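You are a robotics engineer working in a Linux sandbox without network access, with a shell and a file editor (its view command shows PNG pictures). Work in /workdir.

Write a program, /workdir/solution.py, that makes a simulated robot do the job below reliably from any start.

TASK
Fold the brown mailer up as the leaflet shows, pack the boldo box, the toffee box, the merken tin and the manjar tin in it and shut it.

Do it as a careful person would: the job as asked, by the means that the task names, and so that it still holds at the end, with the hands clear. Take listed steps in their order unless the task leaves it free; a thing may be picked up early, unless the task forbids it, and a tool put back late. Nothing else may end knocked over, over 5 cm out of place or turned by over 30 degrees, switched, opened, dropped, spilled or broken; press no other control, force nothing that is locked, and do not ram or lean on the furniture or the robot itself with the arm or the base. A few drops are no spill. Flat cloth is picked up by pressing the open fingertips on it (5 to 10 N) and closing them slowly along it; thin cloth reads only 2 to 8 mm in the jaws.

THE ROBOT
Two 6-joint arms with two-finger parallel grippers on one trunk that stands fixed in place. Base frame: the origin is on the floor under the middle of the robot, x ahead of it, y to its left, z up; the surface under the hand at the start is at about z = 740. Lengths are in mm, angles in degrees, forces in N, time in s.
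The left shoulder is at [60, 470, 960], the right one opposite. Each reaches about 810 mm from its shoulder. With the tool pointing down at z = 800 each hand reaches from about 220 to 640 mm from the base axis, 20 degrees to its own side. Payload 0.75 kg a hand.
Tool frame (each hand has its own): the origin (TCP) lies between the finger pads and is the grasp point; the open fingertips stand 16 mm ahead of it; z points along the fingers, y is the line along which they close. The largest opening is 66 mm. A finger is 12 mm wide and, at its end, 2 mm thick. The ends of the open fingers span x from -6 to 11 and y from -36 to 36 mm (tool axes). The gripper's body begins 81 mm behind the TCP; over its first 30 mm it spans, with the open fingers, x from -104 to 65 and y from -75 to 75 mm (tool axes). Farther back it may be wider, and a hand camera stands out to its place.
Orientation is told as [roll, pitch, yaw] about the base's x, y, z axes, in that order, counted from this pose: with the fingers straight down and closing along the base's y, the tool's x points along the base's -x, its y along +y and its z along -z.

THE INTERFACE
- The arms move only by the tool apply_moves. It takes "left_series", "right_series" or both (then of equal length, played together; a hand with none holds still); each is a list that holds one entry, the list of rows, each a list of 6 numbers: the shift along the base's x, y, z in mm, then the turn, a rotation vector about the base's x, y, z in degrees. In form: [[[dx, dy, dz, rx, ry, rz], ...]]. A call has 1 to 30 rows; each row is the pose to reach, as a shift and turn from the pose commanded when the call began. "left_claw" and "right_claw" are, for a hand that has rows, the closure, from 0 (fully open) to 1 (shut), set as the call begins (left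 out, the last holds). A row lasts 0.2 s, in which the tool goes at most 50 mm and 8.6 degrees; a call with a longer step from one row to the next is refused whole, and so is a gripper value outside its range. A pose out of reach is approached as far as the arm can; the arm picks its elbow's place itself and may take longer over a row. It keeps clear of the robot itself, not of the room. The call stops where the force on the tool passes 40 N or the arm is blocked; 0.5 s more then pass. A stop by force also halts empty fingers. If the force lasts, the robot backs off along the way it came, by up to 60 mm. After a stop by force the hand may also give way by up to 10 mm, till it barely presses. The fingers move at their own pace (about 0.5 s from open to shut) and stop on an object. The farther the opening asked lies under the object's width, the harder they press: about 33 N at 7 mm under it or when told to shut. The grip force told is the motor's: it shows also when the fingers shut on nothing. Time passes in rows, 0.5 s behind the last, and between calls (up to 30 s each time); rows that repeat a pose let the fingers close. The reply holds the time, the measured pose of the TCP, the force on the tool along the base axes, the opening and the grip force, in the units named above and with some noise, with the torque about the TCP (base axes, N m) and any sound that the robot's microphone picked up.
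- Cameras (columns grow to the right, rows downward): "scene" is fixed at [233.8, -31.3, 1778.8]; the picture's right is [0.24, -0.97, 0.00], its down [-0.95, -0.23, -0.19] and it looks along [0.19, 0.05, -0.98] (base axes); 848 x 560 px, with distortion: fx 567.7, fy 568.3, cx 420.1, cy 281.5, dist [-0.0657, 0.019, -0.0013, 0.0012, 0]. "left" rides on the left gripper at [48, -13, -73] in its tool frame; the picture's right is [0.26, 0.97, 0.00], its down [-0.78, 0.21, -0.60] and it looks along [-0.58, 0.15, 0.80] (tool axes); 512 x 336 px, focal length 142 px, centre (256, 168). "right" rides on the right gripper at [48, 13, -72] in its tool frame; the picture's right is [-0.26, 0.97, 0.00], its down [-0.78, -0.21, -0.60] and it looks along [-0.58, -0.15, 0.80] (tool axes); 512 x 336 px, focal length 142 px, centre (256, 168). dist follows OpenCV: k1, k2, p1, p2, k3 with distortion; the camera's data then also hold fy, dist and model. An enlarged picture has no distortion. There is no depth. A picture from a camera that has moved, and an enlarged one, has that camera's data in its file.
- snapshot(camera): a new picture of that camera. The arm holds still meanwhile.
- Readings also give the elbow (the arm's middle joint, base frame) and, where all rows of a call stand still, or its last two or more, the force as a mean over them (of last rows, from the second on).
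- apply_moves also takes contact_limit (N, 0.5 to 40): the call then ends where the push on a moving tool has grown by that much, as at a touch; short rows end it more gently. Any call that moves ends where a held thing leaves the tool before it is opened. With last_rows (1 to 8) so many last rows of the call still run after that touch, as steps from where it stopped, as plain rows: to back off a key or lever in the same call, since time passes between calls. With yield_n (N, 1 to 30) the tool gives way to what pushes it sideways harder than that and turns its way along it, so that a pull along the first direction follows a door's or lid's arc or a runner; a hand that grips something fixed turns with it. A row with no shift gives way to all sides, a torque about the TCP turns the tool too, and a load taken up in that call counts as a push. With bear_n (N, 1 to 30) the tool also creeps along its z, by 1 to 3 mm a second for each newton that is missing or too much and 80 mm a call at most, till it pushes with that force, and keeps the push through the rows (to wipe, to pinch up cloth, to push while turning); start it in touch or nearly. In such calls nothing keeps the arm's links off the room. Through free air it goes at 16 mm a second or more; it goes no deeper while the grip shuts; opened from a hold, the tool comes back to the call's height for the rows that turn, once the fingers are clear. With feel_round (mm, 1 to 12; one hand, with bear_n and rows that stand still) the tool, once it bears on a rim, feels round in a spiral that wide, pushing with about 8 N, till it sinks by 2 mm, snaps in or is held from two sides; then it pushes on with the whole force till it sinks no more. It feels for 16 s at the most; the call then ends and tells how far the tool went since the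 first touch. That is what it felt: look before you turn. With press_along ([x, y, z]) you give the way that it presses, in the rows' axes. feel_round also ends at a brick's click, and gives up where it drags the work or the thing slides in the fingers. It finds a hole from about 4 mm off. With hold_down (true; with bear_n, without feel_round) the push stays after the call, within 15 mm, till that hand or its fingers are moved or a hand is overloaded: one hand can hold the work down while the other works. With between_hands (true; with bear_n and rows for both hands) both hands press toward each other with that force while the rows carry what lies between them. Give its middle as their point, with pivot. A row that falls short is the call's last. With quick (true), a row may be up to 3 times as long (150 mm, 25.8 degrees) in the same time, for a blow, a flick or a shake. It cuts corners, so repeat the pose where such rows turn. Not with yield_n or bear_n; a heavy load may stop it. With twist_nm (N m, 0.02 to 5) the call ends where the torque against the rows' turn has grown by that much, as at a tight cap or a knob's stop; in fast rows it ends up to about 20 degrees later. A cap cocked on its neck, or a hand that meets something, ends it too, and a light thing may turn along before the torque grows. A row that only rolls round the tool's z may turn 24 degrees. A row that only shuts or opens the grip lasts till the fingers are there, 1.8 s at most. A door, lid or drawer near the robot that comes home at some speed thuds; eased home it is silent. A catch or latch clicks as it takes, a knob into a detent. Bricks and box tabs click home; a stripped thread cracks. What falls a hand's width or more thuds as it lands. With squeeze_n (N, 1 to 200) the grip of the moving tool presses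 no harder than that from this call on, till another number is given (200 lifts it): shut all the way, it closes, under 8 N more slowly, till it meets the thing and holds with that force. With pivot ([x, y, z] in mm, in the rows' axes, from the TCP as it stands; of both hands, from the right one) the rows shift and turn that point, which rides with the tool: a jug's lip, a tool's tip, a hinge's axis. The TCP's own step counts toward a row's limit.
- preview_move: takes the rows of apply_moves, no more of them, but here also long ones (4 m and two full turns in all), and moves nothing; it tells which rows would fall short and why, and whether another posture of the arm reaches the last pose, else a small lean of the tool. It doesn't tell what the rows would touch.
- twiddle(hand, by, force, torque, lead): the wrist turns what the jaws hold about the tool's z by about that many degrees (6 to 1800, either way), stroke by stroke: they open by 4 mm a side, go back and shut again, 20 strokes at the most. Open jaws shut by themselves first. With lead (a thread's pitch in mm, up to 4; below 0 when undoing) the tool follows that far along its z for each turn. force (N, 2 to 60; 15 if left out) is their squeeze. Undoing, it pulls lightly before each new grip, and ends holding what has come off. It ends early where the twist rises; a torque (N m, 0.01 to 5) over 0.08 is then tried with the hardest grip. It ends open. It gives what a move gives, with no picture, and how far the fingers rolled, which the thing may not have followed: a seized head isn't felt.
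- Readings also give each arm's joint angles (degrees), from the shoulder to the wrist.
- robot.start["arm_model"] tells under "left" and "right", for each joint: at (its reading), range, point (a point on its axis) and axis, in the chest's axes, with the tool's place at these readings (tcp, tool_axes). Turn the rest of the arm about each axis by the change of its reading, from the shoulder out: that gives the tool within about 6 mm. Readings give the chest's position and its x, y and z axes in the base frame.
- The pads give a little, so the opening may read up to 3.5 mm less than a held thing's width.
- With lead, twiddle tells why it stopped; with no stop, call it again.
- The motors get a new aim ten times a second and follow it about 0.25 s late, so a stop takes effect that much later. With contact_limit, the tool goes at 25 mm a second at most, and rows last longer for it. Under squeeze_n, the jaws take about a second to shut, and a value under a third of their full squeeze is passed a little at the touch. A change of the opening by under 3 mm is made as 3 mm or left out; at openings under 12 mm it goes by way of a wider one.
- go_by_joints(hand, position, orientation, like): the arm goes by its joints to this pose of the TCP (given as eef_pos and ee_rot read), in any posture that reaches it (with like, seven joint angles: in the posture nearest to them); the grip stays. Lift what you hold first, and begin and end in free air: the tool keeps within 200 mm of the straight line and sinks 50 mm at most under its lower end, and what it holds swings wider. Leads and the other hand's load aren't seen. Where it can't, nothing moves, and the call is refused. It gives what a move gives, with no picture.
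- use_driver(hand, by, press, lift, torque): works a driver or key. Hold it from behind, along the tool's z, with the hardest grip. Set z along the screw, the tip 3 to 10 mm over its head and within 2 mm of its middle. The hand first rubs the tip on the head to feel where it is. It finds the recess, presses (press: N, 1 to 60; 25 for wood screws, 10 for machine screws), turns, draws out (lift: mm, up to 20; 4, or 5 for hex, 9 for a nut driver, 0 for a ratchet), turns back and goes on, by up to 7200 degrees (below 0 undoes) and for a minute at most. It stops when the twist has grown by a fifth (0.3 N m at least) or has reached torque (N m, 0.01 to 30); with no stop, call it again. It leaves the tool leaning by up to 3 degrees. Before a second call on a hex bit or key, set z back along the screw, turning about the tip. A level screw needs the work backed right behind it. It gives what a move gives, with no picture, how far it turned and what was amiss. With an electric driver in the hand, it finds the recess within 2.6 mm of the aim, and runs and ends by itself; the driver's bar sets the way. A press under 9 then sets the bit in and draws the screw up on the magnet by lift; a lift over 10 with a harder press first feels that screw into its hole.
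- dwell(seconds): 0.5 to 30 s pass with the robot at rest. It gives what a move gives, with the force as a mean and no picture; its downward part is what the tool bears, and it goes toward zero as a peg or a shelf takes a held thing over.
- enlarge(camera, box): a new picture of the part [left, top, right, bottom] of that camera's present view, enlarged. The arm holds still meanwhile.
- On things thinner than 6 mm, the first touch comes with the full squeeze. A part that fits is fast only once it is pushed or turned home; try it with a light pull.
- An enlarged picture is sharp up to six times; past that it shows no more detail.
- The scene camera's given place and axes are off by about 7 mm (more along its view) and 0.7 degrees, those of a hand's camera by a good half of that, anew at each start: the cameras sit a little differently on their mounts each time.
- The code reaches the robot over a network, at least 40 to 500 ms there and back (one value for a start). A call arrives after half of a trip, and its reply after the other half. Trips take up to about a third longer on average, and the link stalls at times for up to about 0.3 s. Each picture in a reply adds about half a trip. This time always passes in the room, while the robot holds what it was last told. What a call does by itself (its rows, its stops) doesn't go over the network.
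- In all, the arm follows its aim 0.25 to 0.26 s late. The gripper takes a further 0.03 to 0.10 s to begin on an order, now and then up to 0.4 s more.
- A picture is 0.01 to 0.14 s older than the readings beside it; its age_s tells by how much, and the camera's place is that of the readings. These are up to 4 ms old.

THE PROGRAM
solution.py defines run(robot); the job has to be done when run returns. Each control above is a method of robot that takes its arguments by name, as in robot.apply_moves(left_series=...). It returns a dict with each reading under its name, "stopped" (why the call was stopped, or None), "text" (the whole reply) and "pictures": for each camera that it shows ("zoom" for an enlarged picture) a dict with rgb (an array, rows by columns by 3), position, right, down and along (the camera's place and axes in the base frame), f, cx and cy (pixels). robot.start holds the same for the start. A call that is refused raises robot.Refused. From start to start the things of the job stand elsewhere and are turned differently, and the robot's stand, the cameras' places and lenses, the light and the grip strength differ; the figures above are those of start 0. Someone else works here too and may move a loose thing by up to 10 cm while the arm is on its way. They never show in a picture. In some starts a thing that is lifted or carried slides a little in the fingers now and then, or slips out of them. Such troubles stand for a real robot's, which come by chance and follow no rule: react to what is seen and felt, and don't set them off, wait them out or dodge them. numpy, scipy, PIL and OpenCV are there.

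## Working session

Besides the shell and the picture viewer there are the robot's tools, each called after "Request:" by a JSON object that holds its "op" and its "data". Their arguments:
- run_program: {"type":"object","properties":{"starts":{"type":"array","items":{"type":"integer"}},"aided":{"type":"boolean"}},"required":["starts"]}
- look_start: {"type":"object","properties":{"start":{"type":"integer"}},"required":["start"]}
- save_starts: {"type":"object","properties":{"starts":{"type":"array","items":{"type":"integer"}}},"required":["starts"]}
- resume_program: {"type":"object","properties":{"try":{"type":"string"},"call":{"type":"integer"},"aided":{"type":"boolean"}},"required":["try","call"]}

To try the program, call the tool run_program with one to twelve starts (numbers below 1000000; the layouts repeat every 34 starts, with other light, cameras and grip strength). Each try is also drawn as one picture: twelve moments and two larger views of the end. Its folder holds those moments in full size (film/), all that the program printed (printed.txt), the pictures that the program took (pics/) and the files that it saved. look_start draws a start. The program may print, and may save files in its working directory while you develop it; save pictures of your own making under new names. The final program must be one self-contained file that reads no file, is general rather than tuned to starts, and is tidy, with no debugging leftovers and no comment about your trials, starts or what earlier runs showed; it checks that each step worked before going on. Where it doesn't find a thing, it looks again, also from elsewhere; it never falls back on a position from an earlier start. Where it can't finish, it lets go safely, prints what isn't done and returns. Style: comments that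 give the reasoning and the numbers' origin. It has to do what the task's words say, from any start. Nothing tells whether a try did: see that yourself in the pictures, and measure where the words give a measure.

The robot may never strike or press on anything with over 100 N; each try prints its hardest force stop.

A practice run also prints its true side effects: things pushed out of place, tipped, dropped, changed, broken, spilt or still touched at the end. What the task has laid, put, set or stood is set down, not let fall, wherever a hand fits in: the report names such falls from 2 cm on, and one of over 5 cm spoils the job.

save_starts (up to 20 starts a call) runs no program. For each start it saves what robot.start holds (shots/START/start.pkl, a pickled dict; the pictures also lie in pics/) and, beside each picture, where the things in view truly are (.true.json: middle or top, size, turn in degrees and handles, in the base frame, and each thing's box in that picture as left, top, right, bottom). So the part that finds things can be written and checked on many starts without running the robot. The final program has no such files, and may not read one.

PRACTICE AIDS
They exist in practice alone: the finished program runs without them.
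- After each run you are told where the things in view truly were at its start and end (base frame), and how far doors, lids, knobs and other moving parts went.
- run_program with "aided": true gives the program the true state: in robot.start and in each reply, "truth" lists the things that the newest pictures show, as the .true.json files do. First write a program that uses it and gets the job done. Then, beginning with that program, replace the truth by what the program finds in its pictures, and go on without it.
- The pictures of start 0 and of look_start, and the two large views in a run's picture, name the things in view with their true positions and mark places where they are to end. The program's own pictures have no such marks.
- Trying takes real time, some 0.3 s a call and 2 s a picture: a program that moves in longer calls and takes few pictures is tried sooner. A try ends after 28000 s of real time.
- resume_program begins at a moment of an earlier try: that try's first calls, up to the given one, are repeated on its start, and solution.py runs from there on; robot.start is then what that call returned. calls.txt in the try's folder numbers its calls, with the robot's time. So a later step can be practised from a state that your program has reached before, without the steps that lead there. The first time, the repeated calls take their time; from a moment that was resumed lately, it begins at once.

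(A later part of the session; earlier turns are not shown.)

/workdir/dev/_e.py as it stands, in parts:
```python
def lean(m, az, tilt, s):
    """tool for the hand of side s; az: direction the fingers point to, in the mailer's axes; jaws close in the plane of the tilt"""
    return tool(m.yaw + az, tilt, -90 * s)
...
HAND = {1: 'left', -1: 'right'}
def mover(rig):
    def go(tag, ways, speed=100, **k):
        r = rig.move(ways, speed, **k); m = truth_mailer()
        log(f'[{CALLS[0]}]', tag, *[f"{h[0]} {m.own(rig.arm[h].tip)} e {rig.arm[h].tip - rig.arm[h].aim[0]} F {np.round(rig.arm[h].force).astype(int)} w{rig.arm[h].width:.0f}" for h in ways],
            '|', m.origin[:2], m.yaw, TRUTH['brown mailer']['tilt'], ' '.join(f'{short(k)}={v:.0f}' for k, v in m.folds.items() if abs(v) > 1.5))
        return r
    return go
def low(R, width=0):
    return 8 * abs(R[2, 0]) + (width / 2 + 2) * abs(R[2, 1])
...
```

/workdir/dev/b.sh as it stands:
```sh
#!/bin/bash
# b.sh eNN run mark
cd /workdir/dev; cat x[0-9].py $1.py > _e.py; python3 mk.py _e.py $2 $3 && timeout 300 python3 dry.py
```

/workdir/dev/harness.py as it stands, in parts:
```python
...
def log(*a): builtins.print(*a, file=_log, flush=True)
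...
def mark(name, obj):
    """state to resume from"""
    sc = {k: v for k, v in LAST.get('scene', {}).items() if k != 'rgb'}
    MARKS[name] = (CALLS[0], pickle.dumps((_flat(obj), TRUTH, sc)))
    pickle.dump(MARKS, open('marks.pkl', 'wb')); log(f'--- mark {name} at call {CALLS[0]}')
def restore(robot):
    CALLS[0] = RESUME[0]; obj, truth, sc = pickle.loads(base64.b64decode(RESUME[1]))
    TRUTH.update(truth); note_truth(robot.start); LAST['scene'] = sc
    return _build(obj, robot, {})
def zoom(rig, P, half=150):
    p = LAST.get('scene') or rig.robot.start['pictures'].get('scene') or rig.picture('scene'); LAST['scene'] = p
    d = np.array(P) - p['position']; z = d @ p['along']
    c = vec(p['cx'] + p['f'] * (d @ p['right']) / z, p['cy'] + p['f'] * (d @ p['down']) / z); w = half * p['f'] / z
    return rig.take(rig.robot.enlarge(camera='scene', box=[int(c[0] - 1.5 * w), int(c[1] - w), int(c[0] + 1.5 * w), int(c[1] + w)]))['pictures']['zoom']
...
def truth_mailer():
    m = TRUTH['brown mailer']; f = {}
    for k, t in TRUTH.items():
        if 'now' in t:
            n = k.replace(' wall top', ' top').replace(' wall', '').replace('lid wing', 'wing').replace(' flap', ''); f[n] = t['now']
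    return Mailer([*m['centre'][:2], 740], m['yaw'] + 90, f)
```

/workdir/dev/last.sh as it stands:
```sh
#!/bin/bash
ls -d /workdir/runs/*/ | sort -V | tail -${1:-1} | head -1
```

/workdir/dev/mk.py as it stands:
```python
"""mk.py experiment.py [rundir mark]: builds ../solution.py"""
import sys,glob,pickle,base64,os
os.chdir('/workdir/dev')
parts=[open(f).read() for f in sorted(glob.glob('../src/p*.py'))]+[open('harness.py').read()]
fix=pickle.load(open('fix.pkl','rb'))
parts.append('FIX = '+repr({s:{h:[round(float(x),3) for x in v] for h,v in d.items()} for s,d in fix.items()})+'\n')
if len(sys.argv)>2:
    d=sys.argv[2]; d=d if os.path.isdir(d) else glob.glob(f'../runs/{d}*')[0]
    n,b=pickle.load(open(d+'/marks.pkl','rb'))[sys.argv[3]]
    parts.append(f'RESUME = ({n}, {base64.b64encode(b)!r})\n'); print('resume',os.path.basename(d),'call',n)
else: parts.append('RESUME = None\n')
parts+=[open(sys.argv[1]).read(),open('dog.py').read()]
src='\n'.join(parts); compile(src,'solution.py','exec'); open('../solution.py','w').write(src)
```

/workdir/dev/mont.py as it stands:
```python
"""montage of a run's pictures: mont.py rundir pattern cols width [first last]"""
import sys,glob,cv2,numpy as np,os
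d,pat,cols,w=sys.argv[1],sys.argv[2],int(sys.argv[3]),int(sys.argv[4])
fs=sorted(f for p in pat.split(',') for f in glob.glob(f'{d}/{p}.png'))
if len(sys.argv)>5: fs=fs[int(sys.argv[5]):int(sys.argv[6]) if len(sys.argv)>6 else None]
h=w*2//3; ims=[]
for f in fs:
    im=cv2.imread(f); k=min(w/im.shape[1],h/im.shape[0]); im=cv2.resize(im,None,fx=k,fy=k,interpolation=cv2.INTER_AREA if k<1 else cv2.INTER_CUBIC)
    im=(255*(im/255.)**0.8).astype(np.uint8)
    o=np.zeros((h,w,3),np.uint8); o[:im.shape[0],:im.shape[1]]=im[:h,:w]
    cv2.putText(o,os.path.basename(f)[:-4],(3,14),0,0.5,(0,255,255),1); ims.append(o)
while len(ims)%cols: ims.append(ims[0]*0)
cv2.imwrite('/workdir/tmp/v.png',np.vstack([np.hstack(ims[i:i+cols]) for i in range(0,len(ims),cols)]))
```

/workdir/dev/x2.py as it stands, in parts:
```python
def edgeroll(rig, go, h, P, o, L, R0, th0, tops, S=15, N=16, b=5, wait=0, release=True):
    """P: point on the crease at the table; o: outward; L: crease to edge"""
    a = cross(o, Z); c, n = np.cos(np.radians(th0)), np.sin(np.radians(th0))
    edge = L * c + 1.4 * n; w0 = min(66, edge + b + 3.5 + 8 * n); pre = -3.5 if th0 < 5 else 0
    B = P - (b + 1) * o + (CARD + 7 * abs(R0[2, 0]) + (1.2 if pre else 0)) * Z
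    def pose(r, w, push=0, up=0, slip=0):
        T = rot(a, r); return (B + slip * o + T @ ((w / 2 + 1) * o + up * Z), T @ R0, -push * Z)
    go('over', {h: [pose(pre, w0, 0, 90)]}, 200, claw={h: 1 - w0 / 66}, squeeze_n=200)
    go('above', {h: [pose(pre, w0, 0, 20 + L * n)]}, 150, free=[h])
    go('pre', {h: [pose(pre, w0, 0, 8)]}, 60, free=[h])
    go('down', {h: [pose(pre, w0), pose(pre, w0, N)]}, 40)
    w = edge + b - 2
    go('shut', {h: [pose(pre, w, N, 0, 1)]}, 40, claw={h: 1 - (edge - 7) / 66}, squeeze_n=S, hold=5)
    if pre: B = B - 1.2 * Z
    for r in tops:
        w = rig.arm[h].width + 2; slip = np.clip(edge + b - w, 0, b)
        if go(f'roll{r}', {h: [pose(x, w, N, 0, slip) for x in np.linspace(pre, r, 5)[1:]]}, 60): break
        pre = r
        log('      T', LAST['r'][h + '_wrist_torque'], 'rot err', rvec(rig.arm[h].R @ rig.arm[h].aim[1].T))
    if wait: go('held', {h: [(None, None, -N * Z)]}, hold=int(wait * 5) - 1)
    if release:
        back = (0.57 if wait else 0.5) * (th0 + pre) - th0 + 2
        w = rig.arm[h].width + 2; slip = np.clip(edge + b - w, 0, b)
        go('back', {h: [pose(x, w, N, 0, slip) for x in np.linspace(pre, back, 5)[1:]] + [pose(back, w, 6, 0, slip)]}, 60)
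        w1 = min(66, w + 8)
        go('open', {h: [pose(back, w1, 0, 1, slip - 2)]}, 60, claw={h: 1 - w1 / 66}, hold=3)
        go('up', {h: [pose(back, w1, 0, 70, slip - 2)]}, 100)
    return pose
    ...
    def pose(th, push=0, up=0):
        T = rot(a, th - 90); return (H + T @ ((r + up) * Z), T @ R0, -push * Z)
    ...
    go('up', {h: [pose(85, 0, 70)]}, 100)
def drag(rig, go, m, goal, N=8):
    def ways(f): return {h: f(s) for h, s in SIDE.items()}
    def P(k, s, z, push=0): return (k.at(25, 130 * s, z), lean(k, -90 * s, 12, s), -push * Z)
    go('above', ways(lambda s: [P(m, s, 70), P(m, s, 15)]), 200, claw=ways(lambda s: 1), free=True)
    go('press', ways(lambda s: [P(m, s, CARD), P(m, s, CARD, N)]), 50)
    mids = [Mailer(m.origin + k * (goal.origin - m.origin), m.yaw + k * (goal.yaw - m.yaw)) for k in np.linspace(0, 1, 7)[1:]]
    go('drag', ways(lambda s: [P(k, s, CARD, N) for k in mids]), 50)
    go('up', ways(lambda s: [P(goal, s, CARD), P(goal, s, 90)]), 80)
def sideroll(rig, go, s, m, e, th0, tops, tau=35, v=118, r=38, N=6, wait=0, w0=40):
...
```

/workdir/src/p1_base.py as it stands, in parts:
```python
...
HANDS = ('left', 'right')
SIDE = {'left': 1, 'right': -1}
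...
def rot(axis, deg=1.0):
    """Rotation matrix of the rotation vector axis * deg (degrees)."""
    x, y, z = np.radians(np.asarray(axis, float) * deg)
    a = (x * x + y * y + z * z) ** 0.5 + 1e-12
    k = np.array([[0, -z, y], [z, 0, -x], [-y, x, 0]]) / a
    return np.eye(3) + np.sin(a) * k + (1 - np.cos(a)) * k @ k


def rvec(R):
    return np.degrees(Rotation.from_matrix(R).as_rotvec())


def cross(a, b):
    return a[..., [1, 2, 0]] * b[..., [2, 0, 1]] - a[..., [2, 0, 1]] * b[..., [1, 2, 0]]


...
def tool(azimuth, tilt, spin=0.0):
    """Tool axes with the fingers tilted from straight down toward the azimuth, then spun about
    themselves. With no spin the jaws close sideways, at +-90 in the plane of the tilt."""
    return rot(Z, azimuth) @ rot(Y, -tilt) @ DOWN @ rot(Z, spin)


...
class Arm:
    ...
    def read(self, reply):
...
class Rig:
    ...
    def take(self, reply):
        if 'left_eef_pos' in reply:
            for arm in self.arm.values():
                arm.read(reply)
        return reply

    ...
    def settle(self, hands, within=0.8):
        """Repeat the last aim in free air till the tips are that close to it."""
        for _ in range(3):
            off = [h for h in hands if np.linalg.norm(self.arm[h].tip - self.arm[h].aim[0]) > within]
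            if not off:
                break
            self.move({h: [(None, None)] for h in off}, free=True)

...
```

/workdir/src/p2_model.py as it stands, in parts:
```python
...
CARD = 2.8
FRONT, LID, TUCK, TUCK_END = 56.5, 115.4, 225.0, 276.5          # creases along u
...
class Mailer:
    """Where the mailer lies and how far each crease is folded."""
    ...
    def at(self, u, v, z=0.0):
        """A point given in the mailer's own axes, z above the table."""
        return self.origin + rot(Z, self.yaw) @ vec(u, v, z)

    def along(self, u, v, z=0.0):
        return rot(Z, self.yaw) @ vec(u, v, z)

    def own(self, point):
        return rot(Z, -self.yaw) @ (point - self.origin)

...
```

```bash
cd /workdir/dev; python3 - <<'E'
s=open('x2.py').read()
s=s.replace("""    go('up', ways(lambda s: [P(goal, s, CARD), P(goal, s, 90)]), 80)""","""    for _ in range(3):
        miss = {h: (P(goal, s, 0)[0] - rig.arm[h].tip) * (1, 1, 0) for h, s in SIDE.items()}
        if max(np.linalg.norm(d) for d in miss.values()) < 3: break
        go('more', {h: [(rig.arm[h].aim[0] + 0.8 * miss[h], None, -N * Z)] for h in HANDS}, 30)
    go('up', {h: [(rig.arm[h].tip, None), (rig.arm[h].tip + 90 * Z, None)] for h in HANDS}, 80)""").replace("goal, N=8","goal, N=4")
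s=s.replace("wait=0, release=True):","wait=0, release=True, pin=None):").replace("    if wait: go('held', {h: [(None, None, -N * Z)]}, hold=int(wait * 5) - 1)","    if pin: pin()\n    if wait: rig.take(rig.robot.dwell(seconds=wait))").replace("w1 = min(66, w + 8)","w1 = min(66, w + 3)").replace("pose(back, w1, 0, 1, slip - 2)","pose(back, w1, 0, 1, slip)").replace("pose(back, w1, 0, 70, slip - 2)","pose(back, w1, 0, 70, slip)")
s+='''
def pin(go, s, u=0, v=85, force=10, tilt=20):
    m = truth_mailer(); R = lean(m, -90 * s, tilt, s); H = HAND[s]
    go('pin above', {H: [(m.at(u, s * v + s * 30, 110), R), (m.at(u, s * v, 15), R)]}, 200, claw={H: 1}, free=True)
    go('pin', {H: [(m.at(u, s * v, CARD + low(R)), None), (None, None, -force * Z)]}, 60)
def unpin(rig, go, s):
    a = rig.arm[HAND[s]]; go('unpin', {HAND[s]: [(None, None), (a.aim[0] - 120 * a.R[:, 2], None)]}, 120)
'''
open('x2.py','w').write(s)
E
cat > e18.py <<'E'
LIMIT = 900
@guarded
def run(robot):
    rig = restore(robot); go = mover(rig); m = truth_mailer()
    drag(rig, go, m, Mailer((340, 20, 740), -8)); mark('drag', rig)
    s = -1; W = HAND[s]
    m = truth_mailer()
    edgeroll(rig, go, W, m.at(FRONT, 123 * s), m.along(1, 0), 54.7, tool(m.yaw, 0, 90 * s), 0, (54,), wait=10, pin=lambda: pin(go, -s))
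    unpin(rig, go, -s); mark('b1', rig); m = truth_mailer()
    edgeroll(rig, go, W, m.at(FRONT, 128 * s), m.along(1, 0), 54, rot(m.along(1, 0), -s * 15) @ tool(m.yaw, 0, 90 * s), m.folds['back'], (54,), wait=10, pin=lambda: pin(go, -s))
    unpin(rig, go, -s); mark('b2', rig)
    zoom(rig, m.at(0, 0, 50), 200)
E
./b.sh e18 028 park
```

```text
resume 028_start23 call 2
fast joints right [ 45.  33. 110. -42.  18.  -5.] [ 47.  33. 112. -70.  19.  23.]
--- mark b2 at call 33

['open', 'up', 'unpin']
```

Request:
{"op": "resume_program", "data": {"try": "028_start23", "call": 2, "aided": true}}

```text
start 23: the program ran to its end; ended at 82 s after 32 calls; force stops 0; side effects: none; picture: runs/045_start23/film.png
truly, at the start (base frame, mm): brown mailer middle [358.0, -11.0, 741.0], turned -96.0 degrees; boldo box middle [606.0, 305.0, 755.0], turned 84.0 degrees; brown mailer inside top [362.0, -12.0, 743.0], turned -96.0 degrees; toffee box middle [384.0, 352.0, 751.0], turned 166.0 degrees; merken tin middle [440.0, -312.0, 755.0], turned -35.0 degrees; manjar tin middle [524.0, -247.0, 755.0], turned -176.0 degrees; brown mailer left inner wall middle [379.0, 186.0, 741.0], turned to 0.0 degrees (shut 90.0, open 0.0); brown mailer right outer wall middle [343.0, -143.0, 741.0], turned to -0.0 degrees (shut 90.0, open 0.0); brown mailer left wall top middle [376.0, 154.0, 741.0], turned to 0.0 degrees (shut 90.0, open 0.0); brown mailer right wall top middle [340.0, -176.0, 741.0], turned to 0.0 degrees (shut 90.0, open 0.0); brown mailer right front ear middle [260.0, -126.0, 741.0], turned to -0.0 degrees (shut 90.0, open 0.0); brown mailer left outer wall middle [372.0, 121.0, 741.0], turned to -0.0 degrees (shut 90.0, open 0.0);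 brown mailer right inner wall middle [336.0, -208.0, 741.0], turned to 0.0 degrees (shut 90.0, open 0.0); brown mailer right back ear middle [428.0, -145.0, 741.0], turned to 0.0 degrees (shut 90.0, open 0.0); brown mailer left front ear middle [287.0, 122.0, 741.0], turned to -0.0 degrees (shut 90.0, open 0.0); brown mailer left back ear middle [455.0, 104.0, 741.0], turned to 0.0 degrees (shut 90.0, open 0.0)
truly, at the end (base frame, mm): brown mailer middle [336.0, 23.0, 742.0], turned -97.0 degrees; boldo box middle [606.0, 305.0, 755.0], turned 84.0 degrees; brown mailer inside top [340.0, 22.0, 743.0], turned -97.0 degrees; toffee box middle [384.0, 352.0, 751.0], turned 166.0 degrees; merken tin middle [440.0, -312.0, 755.0], turned -35.0 degrees; manjar tin middle [524.0, -247.0, 755.0], turned -176.0 degrees; brown mailer right outer wall middle [319.0, -109.0, 741.0], turned to -0.0 degrees (shut 90.0, open 0.0); brown mailer right wall top middle [315.0, -142.0, 742.0], turned to 0.8 degrees (shut 90.0, open 0.0); brown mailer right back ear middle [404.0, -112.0, 742.0], turned to 0.3 degrees (shut 90.0, open 0.0); brown mailer right inner wall middle [311.0, -174.0, 742.0], turned to -0.0 degrees (shut 90.0, open 0.0); brown mailer left outer wall middle [353.0, 155.0, 742.0], turned to 0.0 degrees (shut 90.0, open 0.0); brown mailer left wall top middle [357.0, 188.0, 742.0], turned to 0.1 degrees (shut 90.0, open 0.0); brown mailer left inner wall middle [361.0, 220.0, 742.0], turned to -0.0 degrees (shut 90.0, open 0.0); brown mailer right front ear middle [236.0, -90.0, 742.0], turned to 0.0 degrees (shut 90.0, open 0.0); brown mailer left back ear middle [436.0, 136.0, 742.0], turned to 0.0 degrees (shut 90.0, open 0.0); brown mailer left front ear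 middle [268.0, 158.0, 742.0], turned to 0.0 degrees (shut 90.0, open 0.0)
truly, parts that move: brown mailer left inner wall turns from 90 (shut) to 0 (open) degrees: 0 at the start, 0 to 0 on the way, -0 at the end; brown mailer right outer wall turns from 90 (shut) to 0 (open) degrees: -0 at the start, -0.1 to 0.1 on the way, -0 at the end; brown mailer left wall top turns from 90 (shut) to 0 (open) degrees: 0 at the start, 0 to 0.1 on the way, 0.1 at the end; brown mailer right wall top turns from 90 (shut) to 0 (open) degrees: 0 at the start, 0 to 0.8 on the way, 0.8 at the end; brown mailer right front ear turns from 90 (shut) to 0 (open) degrees: -0 at the start, -0 to -0 on the way, 0 at the end; brown mailer left outer wall turns from 90 (shut) to 0 (open) degrees: -0 at the start, -0 to -0 on the way, 0 at the end; brown mailer right inner wall turns from 90 (shut) to 0 (open) degrees: 0 at the start, 0 to 0 on the way, -0 at the end; brown mailer right back ear turns from 90 (shut) to 0 (open) degrees: 0 at the start, -0.1 to 0.3 on the way, 0.3 at the end
```

```bash
cd /workdir; cat $(dev/last.sh)/log.txt
```

```text
[3] above l [ 24.8 129.6  16. ] e [-0.2 -0.4  1. ] F [ 2 -2  3] w0 r [  23.6 -129.7   15. ] e [-1.3  0.4  0. ] F [1 1 4] w0 | [358. -11.] -6.0 0 
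[4] press l [ 24.6 131.8   2.5] e [-0.2  1.8 -0.3] F [-2  1 11] w0 r [  23.9 -129.7    3.6] e [-1.   0.4  0.8] F [-4 -4 18] w0 | [358. -11.] -6.0 0 
[5] drag l [ 19.2 135.5   3. ] e [2.4 0.4 0.2] F [11 -9 -3] w0 r [  24.1 -129.1    3.8] e [15.8 -5.7  1. ] F [ -4 -10  10] w0 | [352.  13.] -6.0 0 
[6] more l [ 19.3 134.4   2.7] e [ 3.1  1.8 -0.1] F [10 -6 -2] w0 r [  20.9 -128.3    3.7] e [10.6 -5.3  0.9] F [10  7 -4] w0 | [344.  17.] -9.0 0 
[7] up l [ 21.7 136.3  90.4] e [ 2.7  1.6 -2.3] F [ 0  0 -8] w0 r [  21.5 -128.    92.7] e [ 0.6  0.2 -1.1] F [ 0  1 -7] w0 | [344.  17.] -9.0 0 
--- mark drag at call 7
[8] over r [  89.  -122.9   89.3] e [ 0.5  0.1 -2.6] F [-11 -11   1] w63 | [344.  17.] -9.0 0 
[9] above r [  85.4 -126.3   20.4] e [ 0.6 -3.5 -1.6] F [2 2 3] w63 | [344.  17.] -9.0 0 
[10] pre r [  85.1 -121.2    9.1] e [ 1.8  1.5 -0.9] F [1 0 4] w63 | [344.  17.] -9.0 0 
[11] down r [  83.6 -123.2    2.8] e [ 0.5 -0.3  0.8] F [ 0  0 16] w63 | [344.  17.] -9.0 0 
[12] shut r [  86.5 -124.6    2. ] e [ 2.9 -2.4 -0.2] F [13 11  0] w49 | [342.  17.] -9.0 0 
[13] roll54 r [  75.1 -120.5   23.5] e [ 0.1  0.9 -0.8] F [ 3  5 14] w46 | [342.  17.] -10.0 0 
      T [0.19, 0.33, -0.03] rot err [-0.2  0.4  0.1]
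[14] pin above l [ 1.9 87.4 14.3] e [ 2.3  2.1 -0.7] F [-7  6  4] w0 | [342.  17.] -10.0 0 
[15] pin l [ 2.1 85.5  2.6] e [ 2.1  0.1 -0.9] F [ 5 -2 13] w0 | [342.  17.] -10.0 0 
[17] back r [  80.4 -119.9   17.1] e [0.3 1.3 0.9] F [-1 -1 -4] w48 | [342.  17.] -10.0 0 
[18] open r [  81.7 -119.3   18.5] e [0.9 1.9 0.7] F [ 0  0 -8] w51 | [342.  17.] -10.0 0 
[19] up r [  41.3 -120.7   74. ] e [-2.1  1.6 -1.8] F [ 6 10 -7] w51 | [342.  17.] -10.0 0 
[20] unpin l [  0.8 124.6 116.6] e [ 1.8 -1.7  0.3] F [ 6 -5 -5] w0 | [342.  17.] -10.0 0 
--- mark b1 at call 20
[21] over r [  87.3 -125.3   93.5] e [-0.4  2.8 -0.2] F [-9 -8  1] w63 | [342.  17.] -10.0 0 
[22] above r [  82.  -126.3   22.4] e [-1.6  2.  -1.4] F [1 1 5] w63 | [342.  17.] -10.0 0 
[23] pre r [  81.3 -127.7   11.8] e [-1.8  0.6 -0.1] F [1 1 4] w63 | [342.  17.] -10.0 0 
[24] down r [  82.4 -127.9    4.5] e [-0.3  0.1  0.6] F [ 1  2 19] w62 | [342.  17.] -10.0 0 
[25] shut r [  82.6 -139.     4. ] e [ 2.6 -1.9 -0. ] F [10  7  1] w47 | [337.  23.] -7.0 0 
[26] roll54 r [  70.4 -135.8   23.7] e [ 0.1  0.9 -1.6] F [-1  1 14] w45 | [336.  23.] -7.0 0 
      T [0.02, 0.39, -0.13] rot err [-0.1  0.7  0.1]
[27] pin above l [-0.8 84.3 11.7] e [-0.9 -0.6 -3.3] F [-7  6  4] w0 | [336.  23.] -7.0 0 
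[28] pin l [-0.1 86.3  2.8] e [ 0.1  1.3 -0.7] F [ 3 -4  7] w0 | [336.  23.] -7.0 0 
[30] back r [  77.1 -135.7   19. ] e [1.4 1.2 1.2] F [ 0  3 -4] w47 | [336.  23.] -7.0 0 
[31] open r [  79.1 -135.8   22.2] e [2.7 1.  2.8] F [ 0  2 -8] w50 | [336.  23.] -7.0 0 
[32] up r [  43.4 -133.5   79.2] e [4.3 1.1 1.8] F [ 6  9 -8] w50 | [336.  23.] -7.0 0 
[33] unpin l [  0.5 126.4 119.8] e [0.5 0.3 3.5] F [ 2 -3 -8] w0 | [336.  23.] -7.0 0 
--- mark b2 at call 33
```

```bash
cd /workdir/dev; cat > e19.py <<'E'
LIMIT = 900
@guarded
def run(robot):
    rig = restore(robot); go0 = mover(rig); m = truth_mailer()
    def go(tag, ways, speed=100, **k):
        r = go0(tag, ways, speed, **k); a = rig.arm['right']
        log('      rot err', rvec(a.R @ a.aim[1].T), 'tips', *[m.own(a.tip + q * a.R[:, 1] * a.width / 2) for q in (1, -1)], LAST['r']['right_grip_force'])
        if tag in ('down', 'shut', 'roll5'): rig.robot.enlarge(camera='right', box=[166, 90, 406, 250])
        return r
    s = -1; W = HAND[s]
    edgeroll(rig, go, W, m.at(FRONT, 123 * s), m.along(1, 0), 54.7, tool(m.yaw, 0, 90 * s), 0, (5,), release=False)
E
./b.sh e19 045 drag
```

```text
resume 045_start23 call 7
      T [0, 0, 0] rot err [ 0.2  0.2 -0. ]

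['down', 'shut', 'roll5']
```

Request:
{"op": "resume_program", "data": {"try": "045_start23", "call": 7, "aided": true}}

```text
start 23: the program ran to its end; ended at 26 s after 9 calls; force stops 0; side effects: parcel right back ear is still touched; picture: runs/046_start23/film.png
truly, at the start (base frame, mm): brown mailer middle [358.0, -11.0, 741.0], turned -96.0 degrees; boldo box middle [606.0, 305.0, 755.0], turned 84.0 degrees; brown mailer inside top [362.0, -12.0, 743.0], turned -96.0 degrees; toffee box middle [384.0, 352.0, 751.0], turned 166.0 degrees; merken tin middle [440.0, -312.0, 755.0], turned -35.0 degrees; manjar tin middle [524.0, -247.0, 755.0], turned -176.0 degrees; brown mailer left inner wall middle [379.0, 186.0, 741.0], turned to 0.0 degrees (shut 90.0, open 0.0); brown mailer right outer wall middle [343.0, -143.0, 741.0], turned to -0.0 degrees (shut 90.0, open 0.0); brown mailer left wall top middle [376.0, 154.0, 741.0], turned to 0.0 degrees (shut 90.0, open 0.0); brown mailer right wall top middle [340.0, -176.0, 741.0], turned to 0.0 degrees (shut 90.0, open 0.0); brown mailer right front ear middle [260.0, -126.0, 741.0], turned to -0.0 degrees (shut 90.0, open 0.0); brown mailer left outer wall middle [372.0, 121.0, 741.0], turned to -0.0 degrees (shut 90.0, open 0.0); brown mailer right inner wall middle [336.0, -208.0, 741.0], turned to 0.0 degrees (shut 90.0, open 0.0); brown mailer right back ear middle [428.0, -145.0, 741.0], turned to 0.0 degrees (shut 90.0, open 0.0); brown mailer left front ear middle [287.0, 122.0, 741.0], turned to -0.0 degrees (shut 90.0, open 0.0); brown mailer left back ear middle [455.0, 104.0, 741.0], turned to 0.0 degrees (shut 90.0, open 0.0)
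truly, at the end (base frame, mm): brown mailer middle [340.0, 19.0, 742.0], turned -99.0 degrees; boldo box middle [606.0, 305.0, 755.0], turned 84.0 degrees; brown mailer inside top [344.0, 18.0, 743.0], turned -99.0 degrees; toffee box middle [384.0, 352.0, 751.0], turned 166.0 degrees; merken tin middle [440.0, -312.0, 755.0], turned -35.0 degrees; manjar tin middle [524.0, -247.0, 755.0], turned -176.0 degrees; brown mailer right back ear middle [405.0, -118.0, 741.0], turned to -0.0 degrees (shut 90.0, open 0.0); brown mailer right lid wing middle [492.0, -120.0, 742.0], turned to 0.0 degrees (shut 90.0, open 0.0); brown mailer right outer wall middle [320.0, -113.0, 742.0], turned to 0.0 degrees (shut 90.0, open 0.0); brown mailer right wall top middle [315.0, -145.0, 742.0], turned to 0.3 degrees (shut 90.0, open 0.0); brown mailer left outer wall middle [361.0, 150.0, 742.0], turned to -0.0 degrees (shut 90.0, open 0.0); brown mailer left wall top middle [366.0, 183.0, 742.0], turned to 0.1 degrees (shut 90.0, open 0.0); brown mailer right inner wall middle [310.0, -177.0, 742.0], turned to -0.0 degrees (shut 90.0, open 0.0); brown mailer back wall middle [426.0, 5.0, 742.0], turned to 0.1 degrees (shut 90.0, open 0.0); brown mailer left back ear middle [443.0, 129.0, 742.0], turned to 0.0 degrees (shut 90.0, open 0.0); brown mailer left inner wall middle [371.0, 215.0, 742.0], turned to -0.0 degrees (shut 90.0, open 0.0)
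truly, parts that move: brown mailer left inner wall turns from 90 (shut) to 0 (open) degrees: 0 at the start, 0 to 0 on the way, -0 at the end; brown mailer right outer wall turns from 90 (shut) to 0 (open) degrees: -0 at the start, -0 to -0 on the way, 0 at the end; brown mailer left wall top turns from 90 (shut) to 0 (open) degrees: 0 at the start, 0 to 0.1 on the way, 0.1 at the end; brown mailer right wall top turns from 90 (shut) to 0 (open) degrees: 0 at the start, 0 to 0.3 on the way, 0.3 at the end; brown mailer right front ear turns from 90 (shut) to 0 (open) degrees: -0 at the start, -0 to -0 on the way, 0 at the end; brown mailer left outer wall turns from 90 (shut) to 0 (open) degrees: -0 at the start, -0 to -0 on the way, -0 at the end; brown mailer right inner wall turns from 90 (shut) to 0 (open) degrees: 0 at the start, 0 to 0 on the way, -0 at the end; brown mailer right back ear turns from 90 (shut) to 0 (open) degrees: 0 at the start, 0 to 0.1 on the way, -0 at the end
EXC 3, in edgeroll
    log('      T', LAST['r'][h + '_wrist_torque'], 'rot err', rvec(rig.arm[h].R @ rig.arm[h].aim[1].T))
                   ~~~~~~~~~^^^^^^^^^^^^^^^^^^^^^
KeyError: 'right_wrist_torque'
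```

```bash
cd /workdir; cat $(dev/last.sh)/log.txt; python3 dev/mont.py $(dev/last.sh) 'pics/*zoom' 2 800
```

```text
[8] over r [  88.6 -122.5   89.6] e [ 0.1  0.5 -2.3] F [-12 -11   0] w63 | [344.  17.] -9.0 0 
      rot err [0.1 1.4 0.1] tips [  57.4 -122.6   92.3] [ 119.8 -122.5   86.9] 0.1
[9] above r [  85.  -126.5   20. ] e [ 0.2 -3.6 -2. ] F [2 2 4] w63 | [344.  17.] -9.0 0 
      rot err [-0.   1.6  0.2] tips [  53.8 -126.6   22.8] [ 116.2 -126.4   17.2] 0.1
[10] pre r [  85.3 -121.6    9. ] e [ 1.9  1.1 -1. ] F [2 2 4] w63 | [344.  17.] -9.0 0 
      rot err [ 0.1  0.2 -0. ] tips [  54.  -121.6   11. ] [ 116.5 -121.6    7. ] 0.0
[11] down r [  83.3 -123.1    2.7] e [ 0.2 -0.2  0.7] F [ 0 -2 17] w63 | [344.  17.] -9.0 0 
      rot err [-0.3 -0.5 -0.4] tips [  52.  -122.9    4.3] [ 114.5 -123.3    1.1] 0.1
   ![13] stopped in row 5 (right hand): the held thing left the tool; the commanded pose is now the measured one
[13] shut r [  87.6 -123.5    2.2] e [0. 0. 0.] F [-2 -3 -1] w46 | [340.  17.] -9.0 0 
      rot err [0. 0. 0.] tips [  60.5 -123.9    3.5] [ 106.8 -124.3    0.8] 0.1
[15] roll5 r [  89.2 -123.7    6.2] e [ 4.4 -0.   1.2] F [9 7 4] w46 | [340.  19.] -9.0 0 
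      rot err [-0.1 -1.6 -0. ] tips [  62.1 -122.3    3.6] [ 107.9 -122.4    8.9] 0.1
Traceback (most recent call last):
  File "solution.py", line 425, in run
    try: f(Logged(robot))
         ~^^^^^^^^^^^^^^^
  File "solution.py", line 575, in run
    edgeroll(rig, go, W, m.at(FRONT, 123 * s), m.along(1, 0), 54.7, tool(m.yaw, 0, 90 * s), 0, (5,), release=False)
    ~~~~~~~~^^^^^^^^^^^^^^^^^^^^^^^^^^^^^^^^^^^^^^^^^^^^^^^^^^^^^^^^^^^^^^^^^^^^^^^^^^^^^^^^^^^^^^^^^^^^^^^^^^^^^^^
  File "solution.py", line 503, in edgeroll
    log('      T', LAST['r'][h + '_wrist_torque'], 'rot err', rvec(rig.arm[h].R @ rig.arm[h].aim[1].T))
                   ~~~~~~~~~^^^^^^^^^^^^^^^^^^^^^
KeyError: 'right_wrist_torque'
```

View /workdir/tmp/v.png

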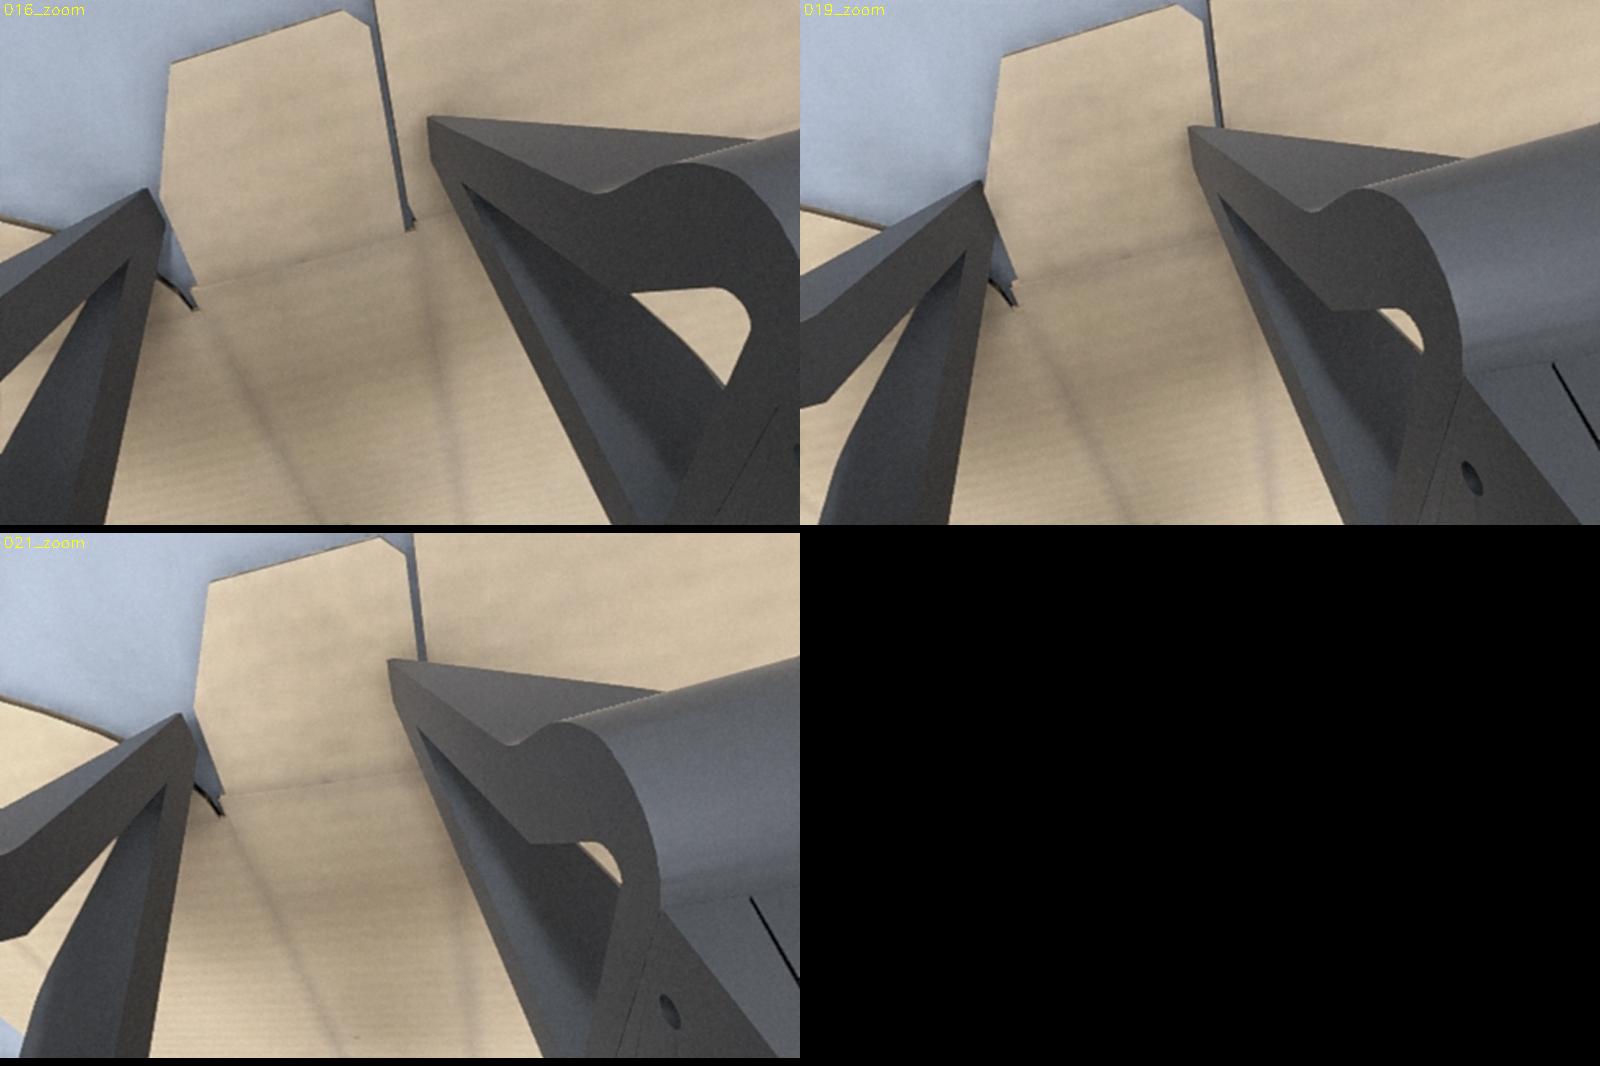

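```bash
cd /workdir/dev; cat > x3.py <<'E'
def edgeroll(rig, go, h, P, o, L, R0, th0, tops, S=13, N=18, b=6, wait=0, release=True, pin=None):
    """P: point on the crease at the table; o: outward; L: crease to edge"""
    arm = rig.arm[h]; a = cross(o, Z); c, n = np.cos(np.radians(th0)), np.sin(np.radians(th0)); flat = th0 < 5
    edge = L * c + 1.4 * n; w0 = min(66, edge + b + 3.5 + 8 * n); r0 = -5 if flat else 0
    B = P - b * o + (CARD + 7 * abs(R0[2, 0])) * Z
    def pose(r, w, push=0, up=0, slip=0):
        T = rot(a, r); return (B + slip * o + T @ (w / 2 * o + up * Z), T @ R0, -push * Z)
    def tips(): d = arm.R[:, 1] * np.sign(arm.R[:, 1] @ o) * arm.width / 2; return (arm.tip + d)[2] - 740 - 7 * abs(R0[2, 0]), (arm.tip - d)[2] - 740 - 7 * abs(R0[2, 0])
    go('over', {h: [pose(r0, w0, 0, 90)]}, 200, claw={h: 1 - w0 / 66}, squeeze_n=200)
    go('above', {h: [pose(r0, w0, 0, 25 + L * n)]}, 150, free=[h])
    go('pre', {h: [pose(r0, w0, 0, 10)]}, 60, free=[h])
    if flat:
        go('downA', {h: [pose(r0, w0, 0, 2.7), pose(r0, w0, N, 2.7)]}, 40); A1, B1 = tips()
        go('downB', {h: [pose(1, w0, N)]}, 20, hold=1); A2, B2 = tips(); r0 = 1
        log(f'      A {A1:.1f} {A2:.1f} B {B1:.1f} {B2:.1f}')
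        for _ in range(3):
            A, Bz = tips(); gap = A - A1 - (Bz - B2); log(f'      gap {gap:.1f} r {r0:.1f}')
            if abs(gap - 1) < 0.35: break
            r0 -= np.degrees((gap - 1) / w0); go('level', {h: [pose(r0, w0, N)]}, 20, hold=1)
    else: go('down', {h: [pose(r0, w0), pose(r0, w0, N)]}, 40)
    w = edge + b - 1
    go('shut', {h: [pose(r0, w, N)]}, 40, claw={h: 1 - (edge - 2) / 66}, squeeze_n=S, hold=5); log('      grip', LAST['r'][h + '_grip_force'], 'edge', edge, tips())
    for r in tops:
        w = arm.width + 1; slip = np.clip(edge + b - w, 0, b)
        if go(f'roll{r}', {h: [pose(x, w, N, 0, slip) for x in np.linspace(r0, r, 5)[1:]]}, 60): break
        r0 = r; log('      grip', LAST['r'][h + '_grip_force'], 'rot err', rvec(arm.R @ arm.aim[1].T))
    if pin: pin()
    if wait: rig.take(rig.robot.dwell(seconds=wait))
    if release:
        back = 0.56 * (th0 + r0) - th0 + 2
        go('back', {h: [pose(x, w, N, 0, slip) for x in np.linspace(r0, back, 5)[1:]] + [pose(back, w, 6, 0, slip)]}, 60)
        w1 = min(66, arm.width + 6)
        go('open', {h: [pose(back, w1, 0, 1, slip)]}, 60, claw={h: 1 - w1 / 66}, hold=3)
        go('up', {h: [pose(back, w1, 0, 70, slip)]}, 100)
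E
cat > e18.py <<'E'
LIMIT = 900
@guarded
def run(robot):
    rig = restore(robot); go = mover(rig); m = truth_mailer()
    s = -1; W = HAND[s]
    edgeroll(rig, go, W, m.at(FRONT, 121 * s), m.along(1, 0), 54.8, tool(m.yaw, 0, 90 * s), 0, (10, 54,), wait=10, pin=lambda: pin(go, -s))
    unpin(rig, go, -s); mark('b1', rig); m = truth_mailer()
    edgeroll(rig, go, W, m.at(FRONT, 128 * s), m.along(1, 0), 54, rot(m.along(1, 0), -s * 15) @ tool(m.yaw, 0, 90 * s), m.folds['back'], (10, 54,), wait=10, pin=lambda: pin(go, -s))
    unpin(rig, go, -s); mark('b2', rig)
    zoom(rig, m.at(0, 0, 50), 200)
E
./b.sh e18 045 drag
```

```text
resume 045_start23 call 7
--- mark b2 at call 39

['open', 'up', 'unpin']
```

Request:
{"op": "resume_program", "data": {"try": "045_start23", "call": 7, "aided": true}}

```text
start 23: the program ran to its end; ended at 90 s after 34 calls; force stops 0; side effects: none; picture: runs/047_start23/film.png
truly, at the start (base frame, mm): brown mailer middle [358.0, -11.0, 741.0], turned -96.0 degrees; boldo box middle [606.0, 305.0, 755.0], turned 84.0 degrees; brown mailer inside top [362.0, -12.0, 743.0], turned -96.0 degrees; toffee box middle [384.0, 352.0, 751.0], turned 166.0 degrees; merken tin middle [440.0, -312.0, 755.0], turned -35.0 degrees; manjar tin middle [524.0, -247.0, 755.0], turned -176.0 degrees; brown mailer left inner wall middle [379.0, 186.0, 741.0], turned to 0.0 degrees (shut 90.0, open 0.0); brown mailer right outer wall middle [343.0, -143.0, 741.0], turned to -0.0 degrees (shut 90.0, open 0.0); brown mailer left wall top middle [376.0, 154.0, 741.0], turned to 0.0 degrees (shut 90.0, open 0.0); brown mailer right wall top middle [340.0, -176.0, 741.0], turned to 0.0 degrees (shut 90.0, open 0.0); brown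 mailer right front ear middle [260.0, -126.0, 741.0], turned to -0.0 degrees (shut 90.0, open 0.0); brown mailer left outer wall middle [372.0, 121.0, 741.0], turned to -0.0 degrees (shut 90.0, open 0.0); brown mailer right inner wall middle [336.0, -208.0, 741.0], turned to 0.0 degrees (shut 90.0, open 0.0); brown mailer right back ear middle [428.0, -145.0, 741.0], turned to 0.0 degrees (shut 90.0, open 0.0); brown mailer left front ear middle [287.0, 122.0, 741.0], turned to -0.0 degrees (shut 90.0, open 0.0); brown mailer left back ear middle [455.0, 104.0, 741.0], turned to 0.0 degrees (shut 90.0, open 0.0)
truly, at the end (base frame, mm): brown mailer middle [342.0, 17.0, 742.0], turned -98.0 degrees; boldo box middle [606.0, 305.0, 755.0], turned 84.0 degrees; brown mailer inside top [346.0, 16.0, 743.0], turned -98.0 degrees; toffee box middle [384.0, 352.0, 751.0], turned 166.0 degrees; merken tin middle [440.0, -312.0, 755.0], turned -35.0 degrees; manjar tin middle [524.0, -247.0, 755.0], turned -176.0 degrees; brown mailer right outer wall middle [323.0, -115.0, 742.0], turned to 0.0 degrees (shut 90.0, open 0.0); brown mailer right wall top middle [319.0, -147.0, 742.0], turned to 0.8 degrees (shut 90.0, open 0.0); brown mailer right back ear middle [408.0, -119.0, 742.0], turned to 0.0 degrees (shut 90.0, open 0.0); brown mailer right inner wall middle [314.0, -179.0, 742.0], turned to -0.0 degrees (shut 90.0, open 0.0); brown mailer left outer wall middle [360.0, 149.0, 742.0], turned to 0.0 degrees (shut 90.0, open 0.0); brown mailer left wall top middle [365.0, 181.0, 742.0], turned to 0.1 degrees (shut 90.0, open 0.0); brown mailer left inner wall middle [370.0, 213.0, 742.0], turned to -0.0 degrees (shut 90.0, open 0.0); brown mailer right front ear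 middle [241.0, -95.0, 742.0], turned to 0.0 degrees (shut 90.0, open 0.0); brown mailer left back ear middle [443.0, 129.0, 742.0], turned to 0.0 degrees (shut 90.0, open 0.0); brown mailer left front ear middle [275.0, 152.0, 742.0], turned to 0.0 degrees (shut 90.0, open 0.0)
truly, parts that move: brown mailer left inner wall turns from 90 (shut) to 0 (open) degrees: 0 at the start, 0 to 0 on the way, -0 at the end; brown mailer right outer wall turns from 90 (shut) to 0 (open) degrees: -0 at the start, -0.1 to -0 on the way, 0 at the end; brown mailer left wall top turns from 90 (shut) to 0 (open) degrees: 0 at the start, 0 to 0.1 on the way, 0.1 at the end; brown mailer right wall top turns from 90 (shut) to 0 (open) degrees: 0 at the start, 0 to 0.8 on the way, 0.8 at the end; brown mailer right front ear turns from 90 (shut) to 0 (open) degrees: -0 at the start, -0 to -0 on the way, 0 at the end; brown mailer left outer wall turns from 90 (shut) to 0 (open) degrees: -0 at the start, -0 to 0.1 on the way, 0 at the end; brown mailer right inner wall turns from 90 (shut) to 0 (open) degrees: 0 at the start, 0 to 0 on the way, -0 at the end; brown mailer right back ear turns from 90 (shut) to 0 (open) degrees: 0 at the start, 0 to 1.4 on the way, 0 at the end
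```

```bash
cd /workdir; grep -v -e '\] over' -e '\] above' -e 'pin ' $(dev/last.sh)/log.txt
```

```text
[10] pre r [  82.9 -118.4    9.8] e [-0.1  2.6 -0.1] F [ 0 -1  4] w64 | [344.  17.] -9.0 0 
[11] downA r [  83.9 -120.3    3.5] e [1.3 0.5 0.8] F [-6 -6 19] w63 | [344.  17.] -9.0 0 
[12] downB r [  83.  -120.5    3.8] e [0.4 0.4 0.5] F [11  9  5] w64 | [344.  17.] -9.0 0 
      A 1.1 4.4 B 5.9 3.3
      gap 3.3 r 1.0
[13] level r [  83.3 -120.4    2.8] e [0.7 0.5 0.6] F [ -8 -10  19] w64 | [344.  17.] -9.0 0 
      gap 1.0 r -1.0
[14] shut r [  83.5 -121.3    2.7] e [2.  0.2 0.4] F [11 10  2] w55 | [343.  18.] -9.0 0 
      grip 5.6 edge 54.8 (np.float64(2.2082257245322126), np.float64(3.20455167383966))
[15] roll10 r [  81.3 -120.9    8. ] e [-1.5  1.4  0.4] F [4 5 8] w53 | [344.  18.] -9.0 0 
      grip 0.1 rot err [0.1 0.2 0.1]
[16] roll54 r [  71.  -117.7   24.8] e [-2.7  3.4  0.3] F [ 0  4 20] w50 | [342.  17.] -9.0 0 
      grip 0.0 rot err [-0.1 -0.   1. ]
[20] back r [  79.3 -116.8   18.9] e [-1.2  4.1  1.8] F [-3 -5 -2] w53 | [342.  17.] -9.0 0 
[21] open r [  82.8 -116.4   21.4] e [0.6 4.3 2.1] F [ 1  3 -6] w59 | [342.  17.] -9.0 0 
[22] up r [  45.  -120.2   76.3] e [-1.   0.7 -1.4] F [ 5 11 -7] w59 | [342.  17.] -9.0 0 
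--- mark b1 at call 23
[26] pre r [  82.2 -127.5   12.3] e [-0.7  0.7  0.5] F [2 0 5] w64 | [342.  17.] -9.0 0 
[27] downA r [  82.9 -127.4    5.4] e [0.7 0.5 0.9] F [-2 -2 24] w62 | [342.  17.] -9.0 0 
[28] downB r [  82.4 -127.6    5.1] e [ 0.2  0.4 -0. ] F [7 5 9] w64 | [342.  17.] -9.0 0 
      A 1.1 3.7 B 6.2 2.9
      gap 2.6 r 1.0
[29] level r [  82.8 -127.5    4.5] e [0.7 0.4 0.1] F [-10 -10  23] w64 | [342.  17.] -9.0 0 
      gap 1.0 r -0.4
[30] shut r [  81.6 -127.9    5.1] e [ 1.6 -0.2  0.7] F [2 2 7] w53 | [342.  17.] -9.0 0 
      grip 1.6 edge 54.0 (np.float64(3.247507628209386), np.float64(3.397498616433476))
[31] roll10 r [  80.8 -127.1    9.5] e [-1.9  1.2  0.3] F [ 3  3 11] w52 | [342.  17.] -9.0 0 
      grip 0.2 rot err [-0.2  0.5 -0.1]
[32] roll54 r [  66.6 -125.2   25.5] e [-3.5  4.4 -0.5] F [-4  0 21] w49 | [341.  17.] -8.0 0 
      grip 0.0 rot err [-0.1  0.3  0.8]
[36] back r [  74.9 -125.    19.8] e [-2.1  4.5  1.2] F [-3 -2  0] w52 | [341.  17.] -8.0 0 
[37] open r [  80.7 -127.1   22. ] e [2.  1.9 1.2] F [ 1  1 -7] w58 | [341.  17.] -8.0 0 
[38] up r [  43.1 -127.3   77.6] e [ 1.   1.2 -1.6] F [ 6  9 -7] w58 | [341.  17.] -8.0 0 
--- mark b2 at call 39
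```

```bash
cd /workdir; grep -e down -e shut -e roll20 runs/041_start23/log.txt; grep -e down -e shut -e 'roll' runs/034_start23/log.txt | head -5; for r in 035 036 037; do grep -e down -e shut -e 'roll15' runs/${r}_start23/log.txt | head -3; done
```

```text
[7] down r [-82.6 -76.1   4.3] e [ 1.7 -1.3  0.5] F [-2 -5 18] w66 | [358. -11.] -6.0 0 
[8] shut r [-88.6 -74.3   3.7] e [-4.8  2.4 -0.2] F [-11 -13  22] w53 | [359. -10.] -6.0 0 
[9] roll20 r [-85.4 -75.5  15.1] e [-1.   2.8  0.7] F [-7 -7 16] w53 | [360.  -8.] -6.0 0 f=22
[19] down r [-81.6 -76.9   5. ] e [ 1.1 -2.   0.4] F [ 0  0 20] w64 | [362.  -8.] -6.0 0 f=30
[20] shut r [-81.  -76.    5.2] e [-1.   0.7  0.6] F [-5 -6 19] w47 | [364.  -8.] -7.0 0 f=33
[21] roll20 r [-78.5 -76.1  13.4] e [1.8 0.3 0. ] F [ -8 -10  21] w46 | [364.  -8.] -7.0 0 f=53
[31] down r [-76.8 -75.2   5.2] e [ 1.  -0.3  0.6] F [ 0  1 22] w52 | [367.  -6.] -7.0 0 f=50
[32] shut r [-65.5 -76.    5. ] e [5.1 0.4 0.4] F [-5 -8 19] w31 | [366.  -5.] -8.0 0 f=62
[33] roll20 r [-63.8 -76.2  10.3] e [ 5.6  0.1 -0.2] F [-5 -7 15] w30 | [366.  -5.] -8.0 0 f=81
[10] down r [-83.1 -61.    2.1] e [ 0.3 -1.   0.5] F [-1 -1 17] w66 | [358. -11.] -6.0 0 
[11] shut r [-82.6 -60.4   2.3] e [-0.4 -0.4  0.7] F [-2 -2 16] w66 | [358. -11.] -6.0 0 
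[12] roll5 r [-82.6 -60.6   6.2] e [ 0.5 -0.6  0.5] F [ -7 -12  14] w65 | [358. -11.] -6.0 0 f=8
[13] roll10 r [-81.8 -60.3   9.2] e [ 0.8 -0.3  0.6] F [-4 -5 14] w65 | [358. -11.] -6.0 0 f=14
[14] roll20 r [-81.8 -60.   14.7] e [0.1 0.1 0.5] F [ -7 -11  14] w63 | [359. -11.] -6.0 0 f=24
```

```bash
cd /workdir/dev; python3 - <<'E'
s=open('x3.py').read()
s=s.replace("S=13, N=18, b=6","S=15, N=18, b=3").replace("""    w = edge + b - 1
    go('shut', {h: [pose(r0, w, N)]}, 40, claw={h: 1 - (edge - 2) / 66}""","""    w = edge - 2
    go('shut', {h: [pose(r0, w, N, 0, b + 2)]}, 40, claw={h: 1 - (edge - 10) / 66}""").replace("slip = np.clip(edge + b - w, 0, b)","slip = np.clip(edge + b - w, 0, b + 2)")
open('x3.py','w').write(s)
E
./b.sh e18 045 drag
```

```text
resume 045_start23 call 7
--- mark b2 at call 39

['open', 'up', 'unpin']
```

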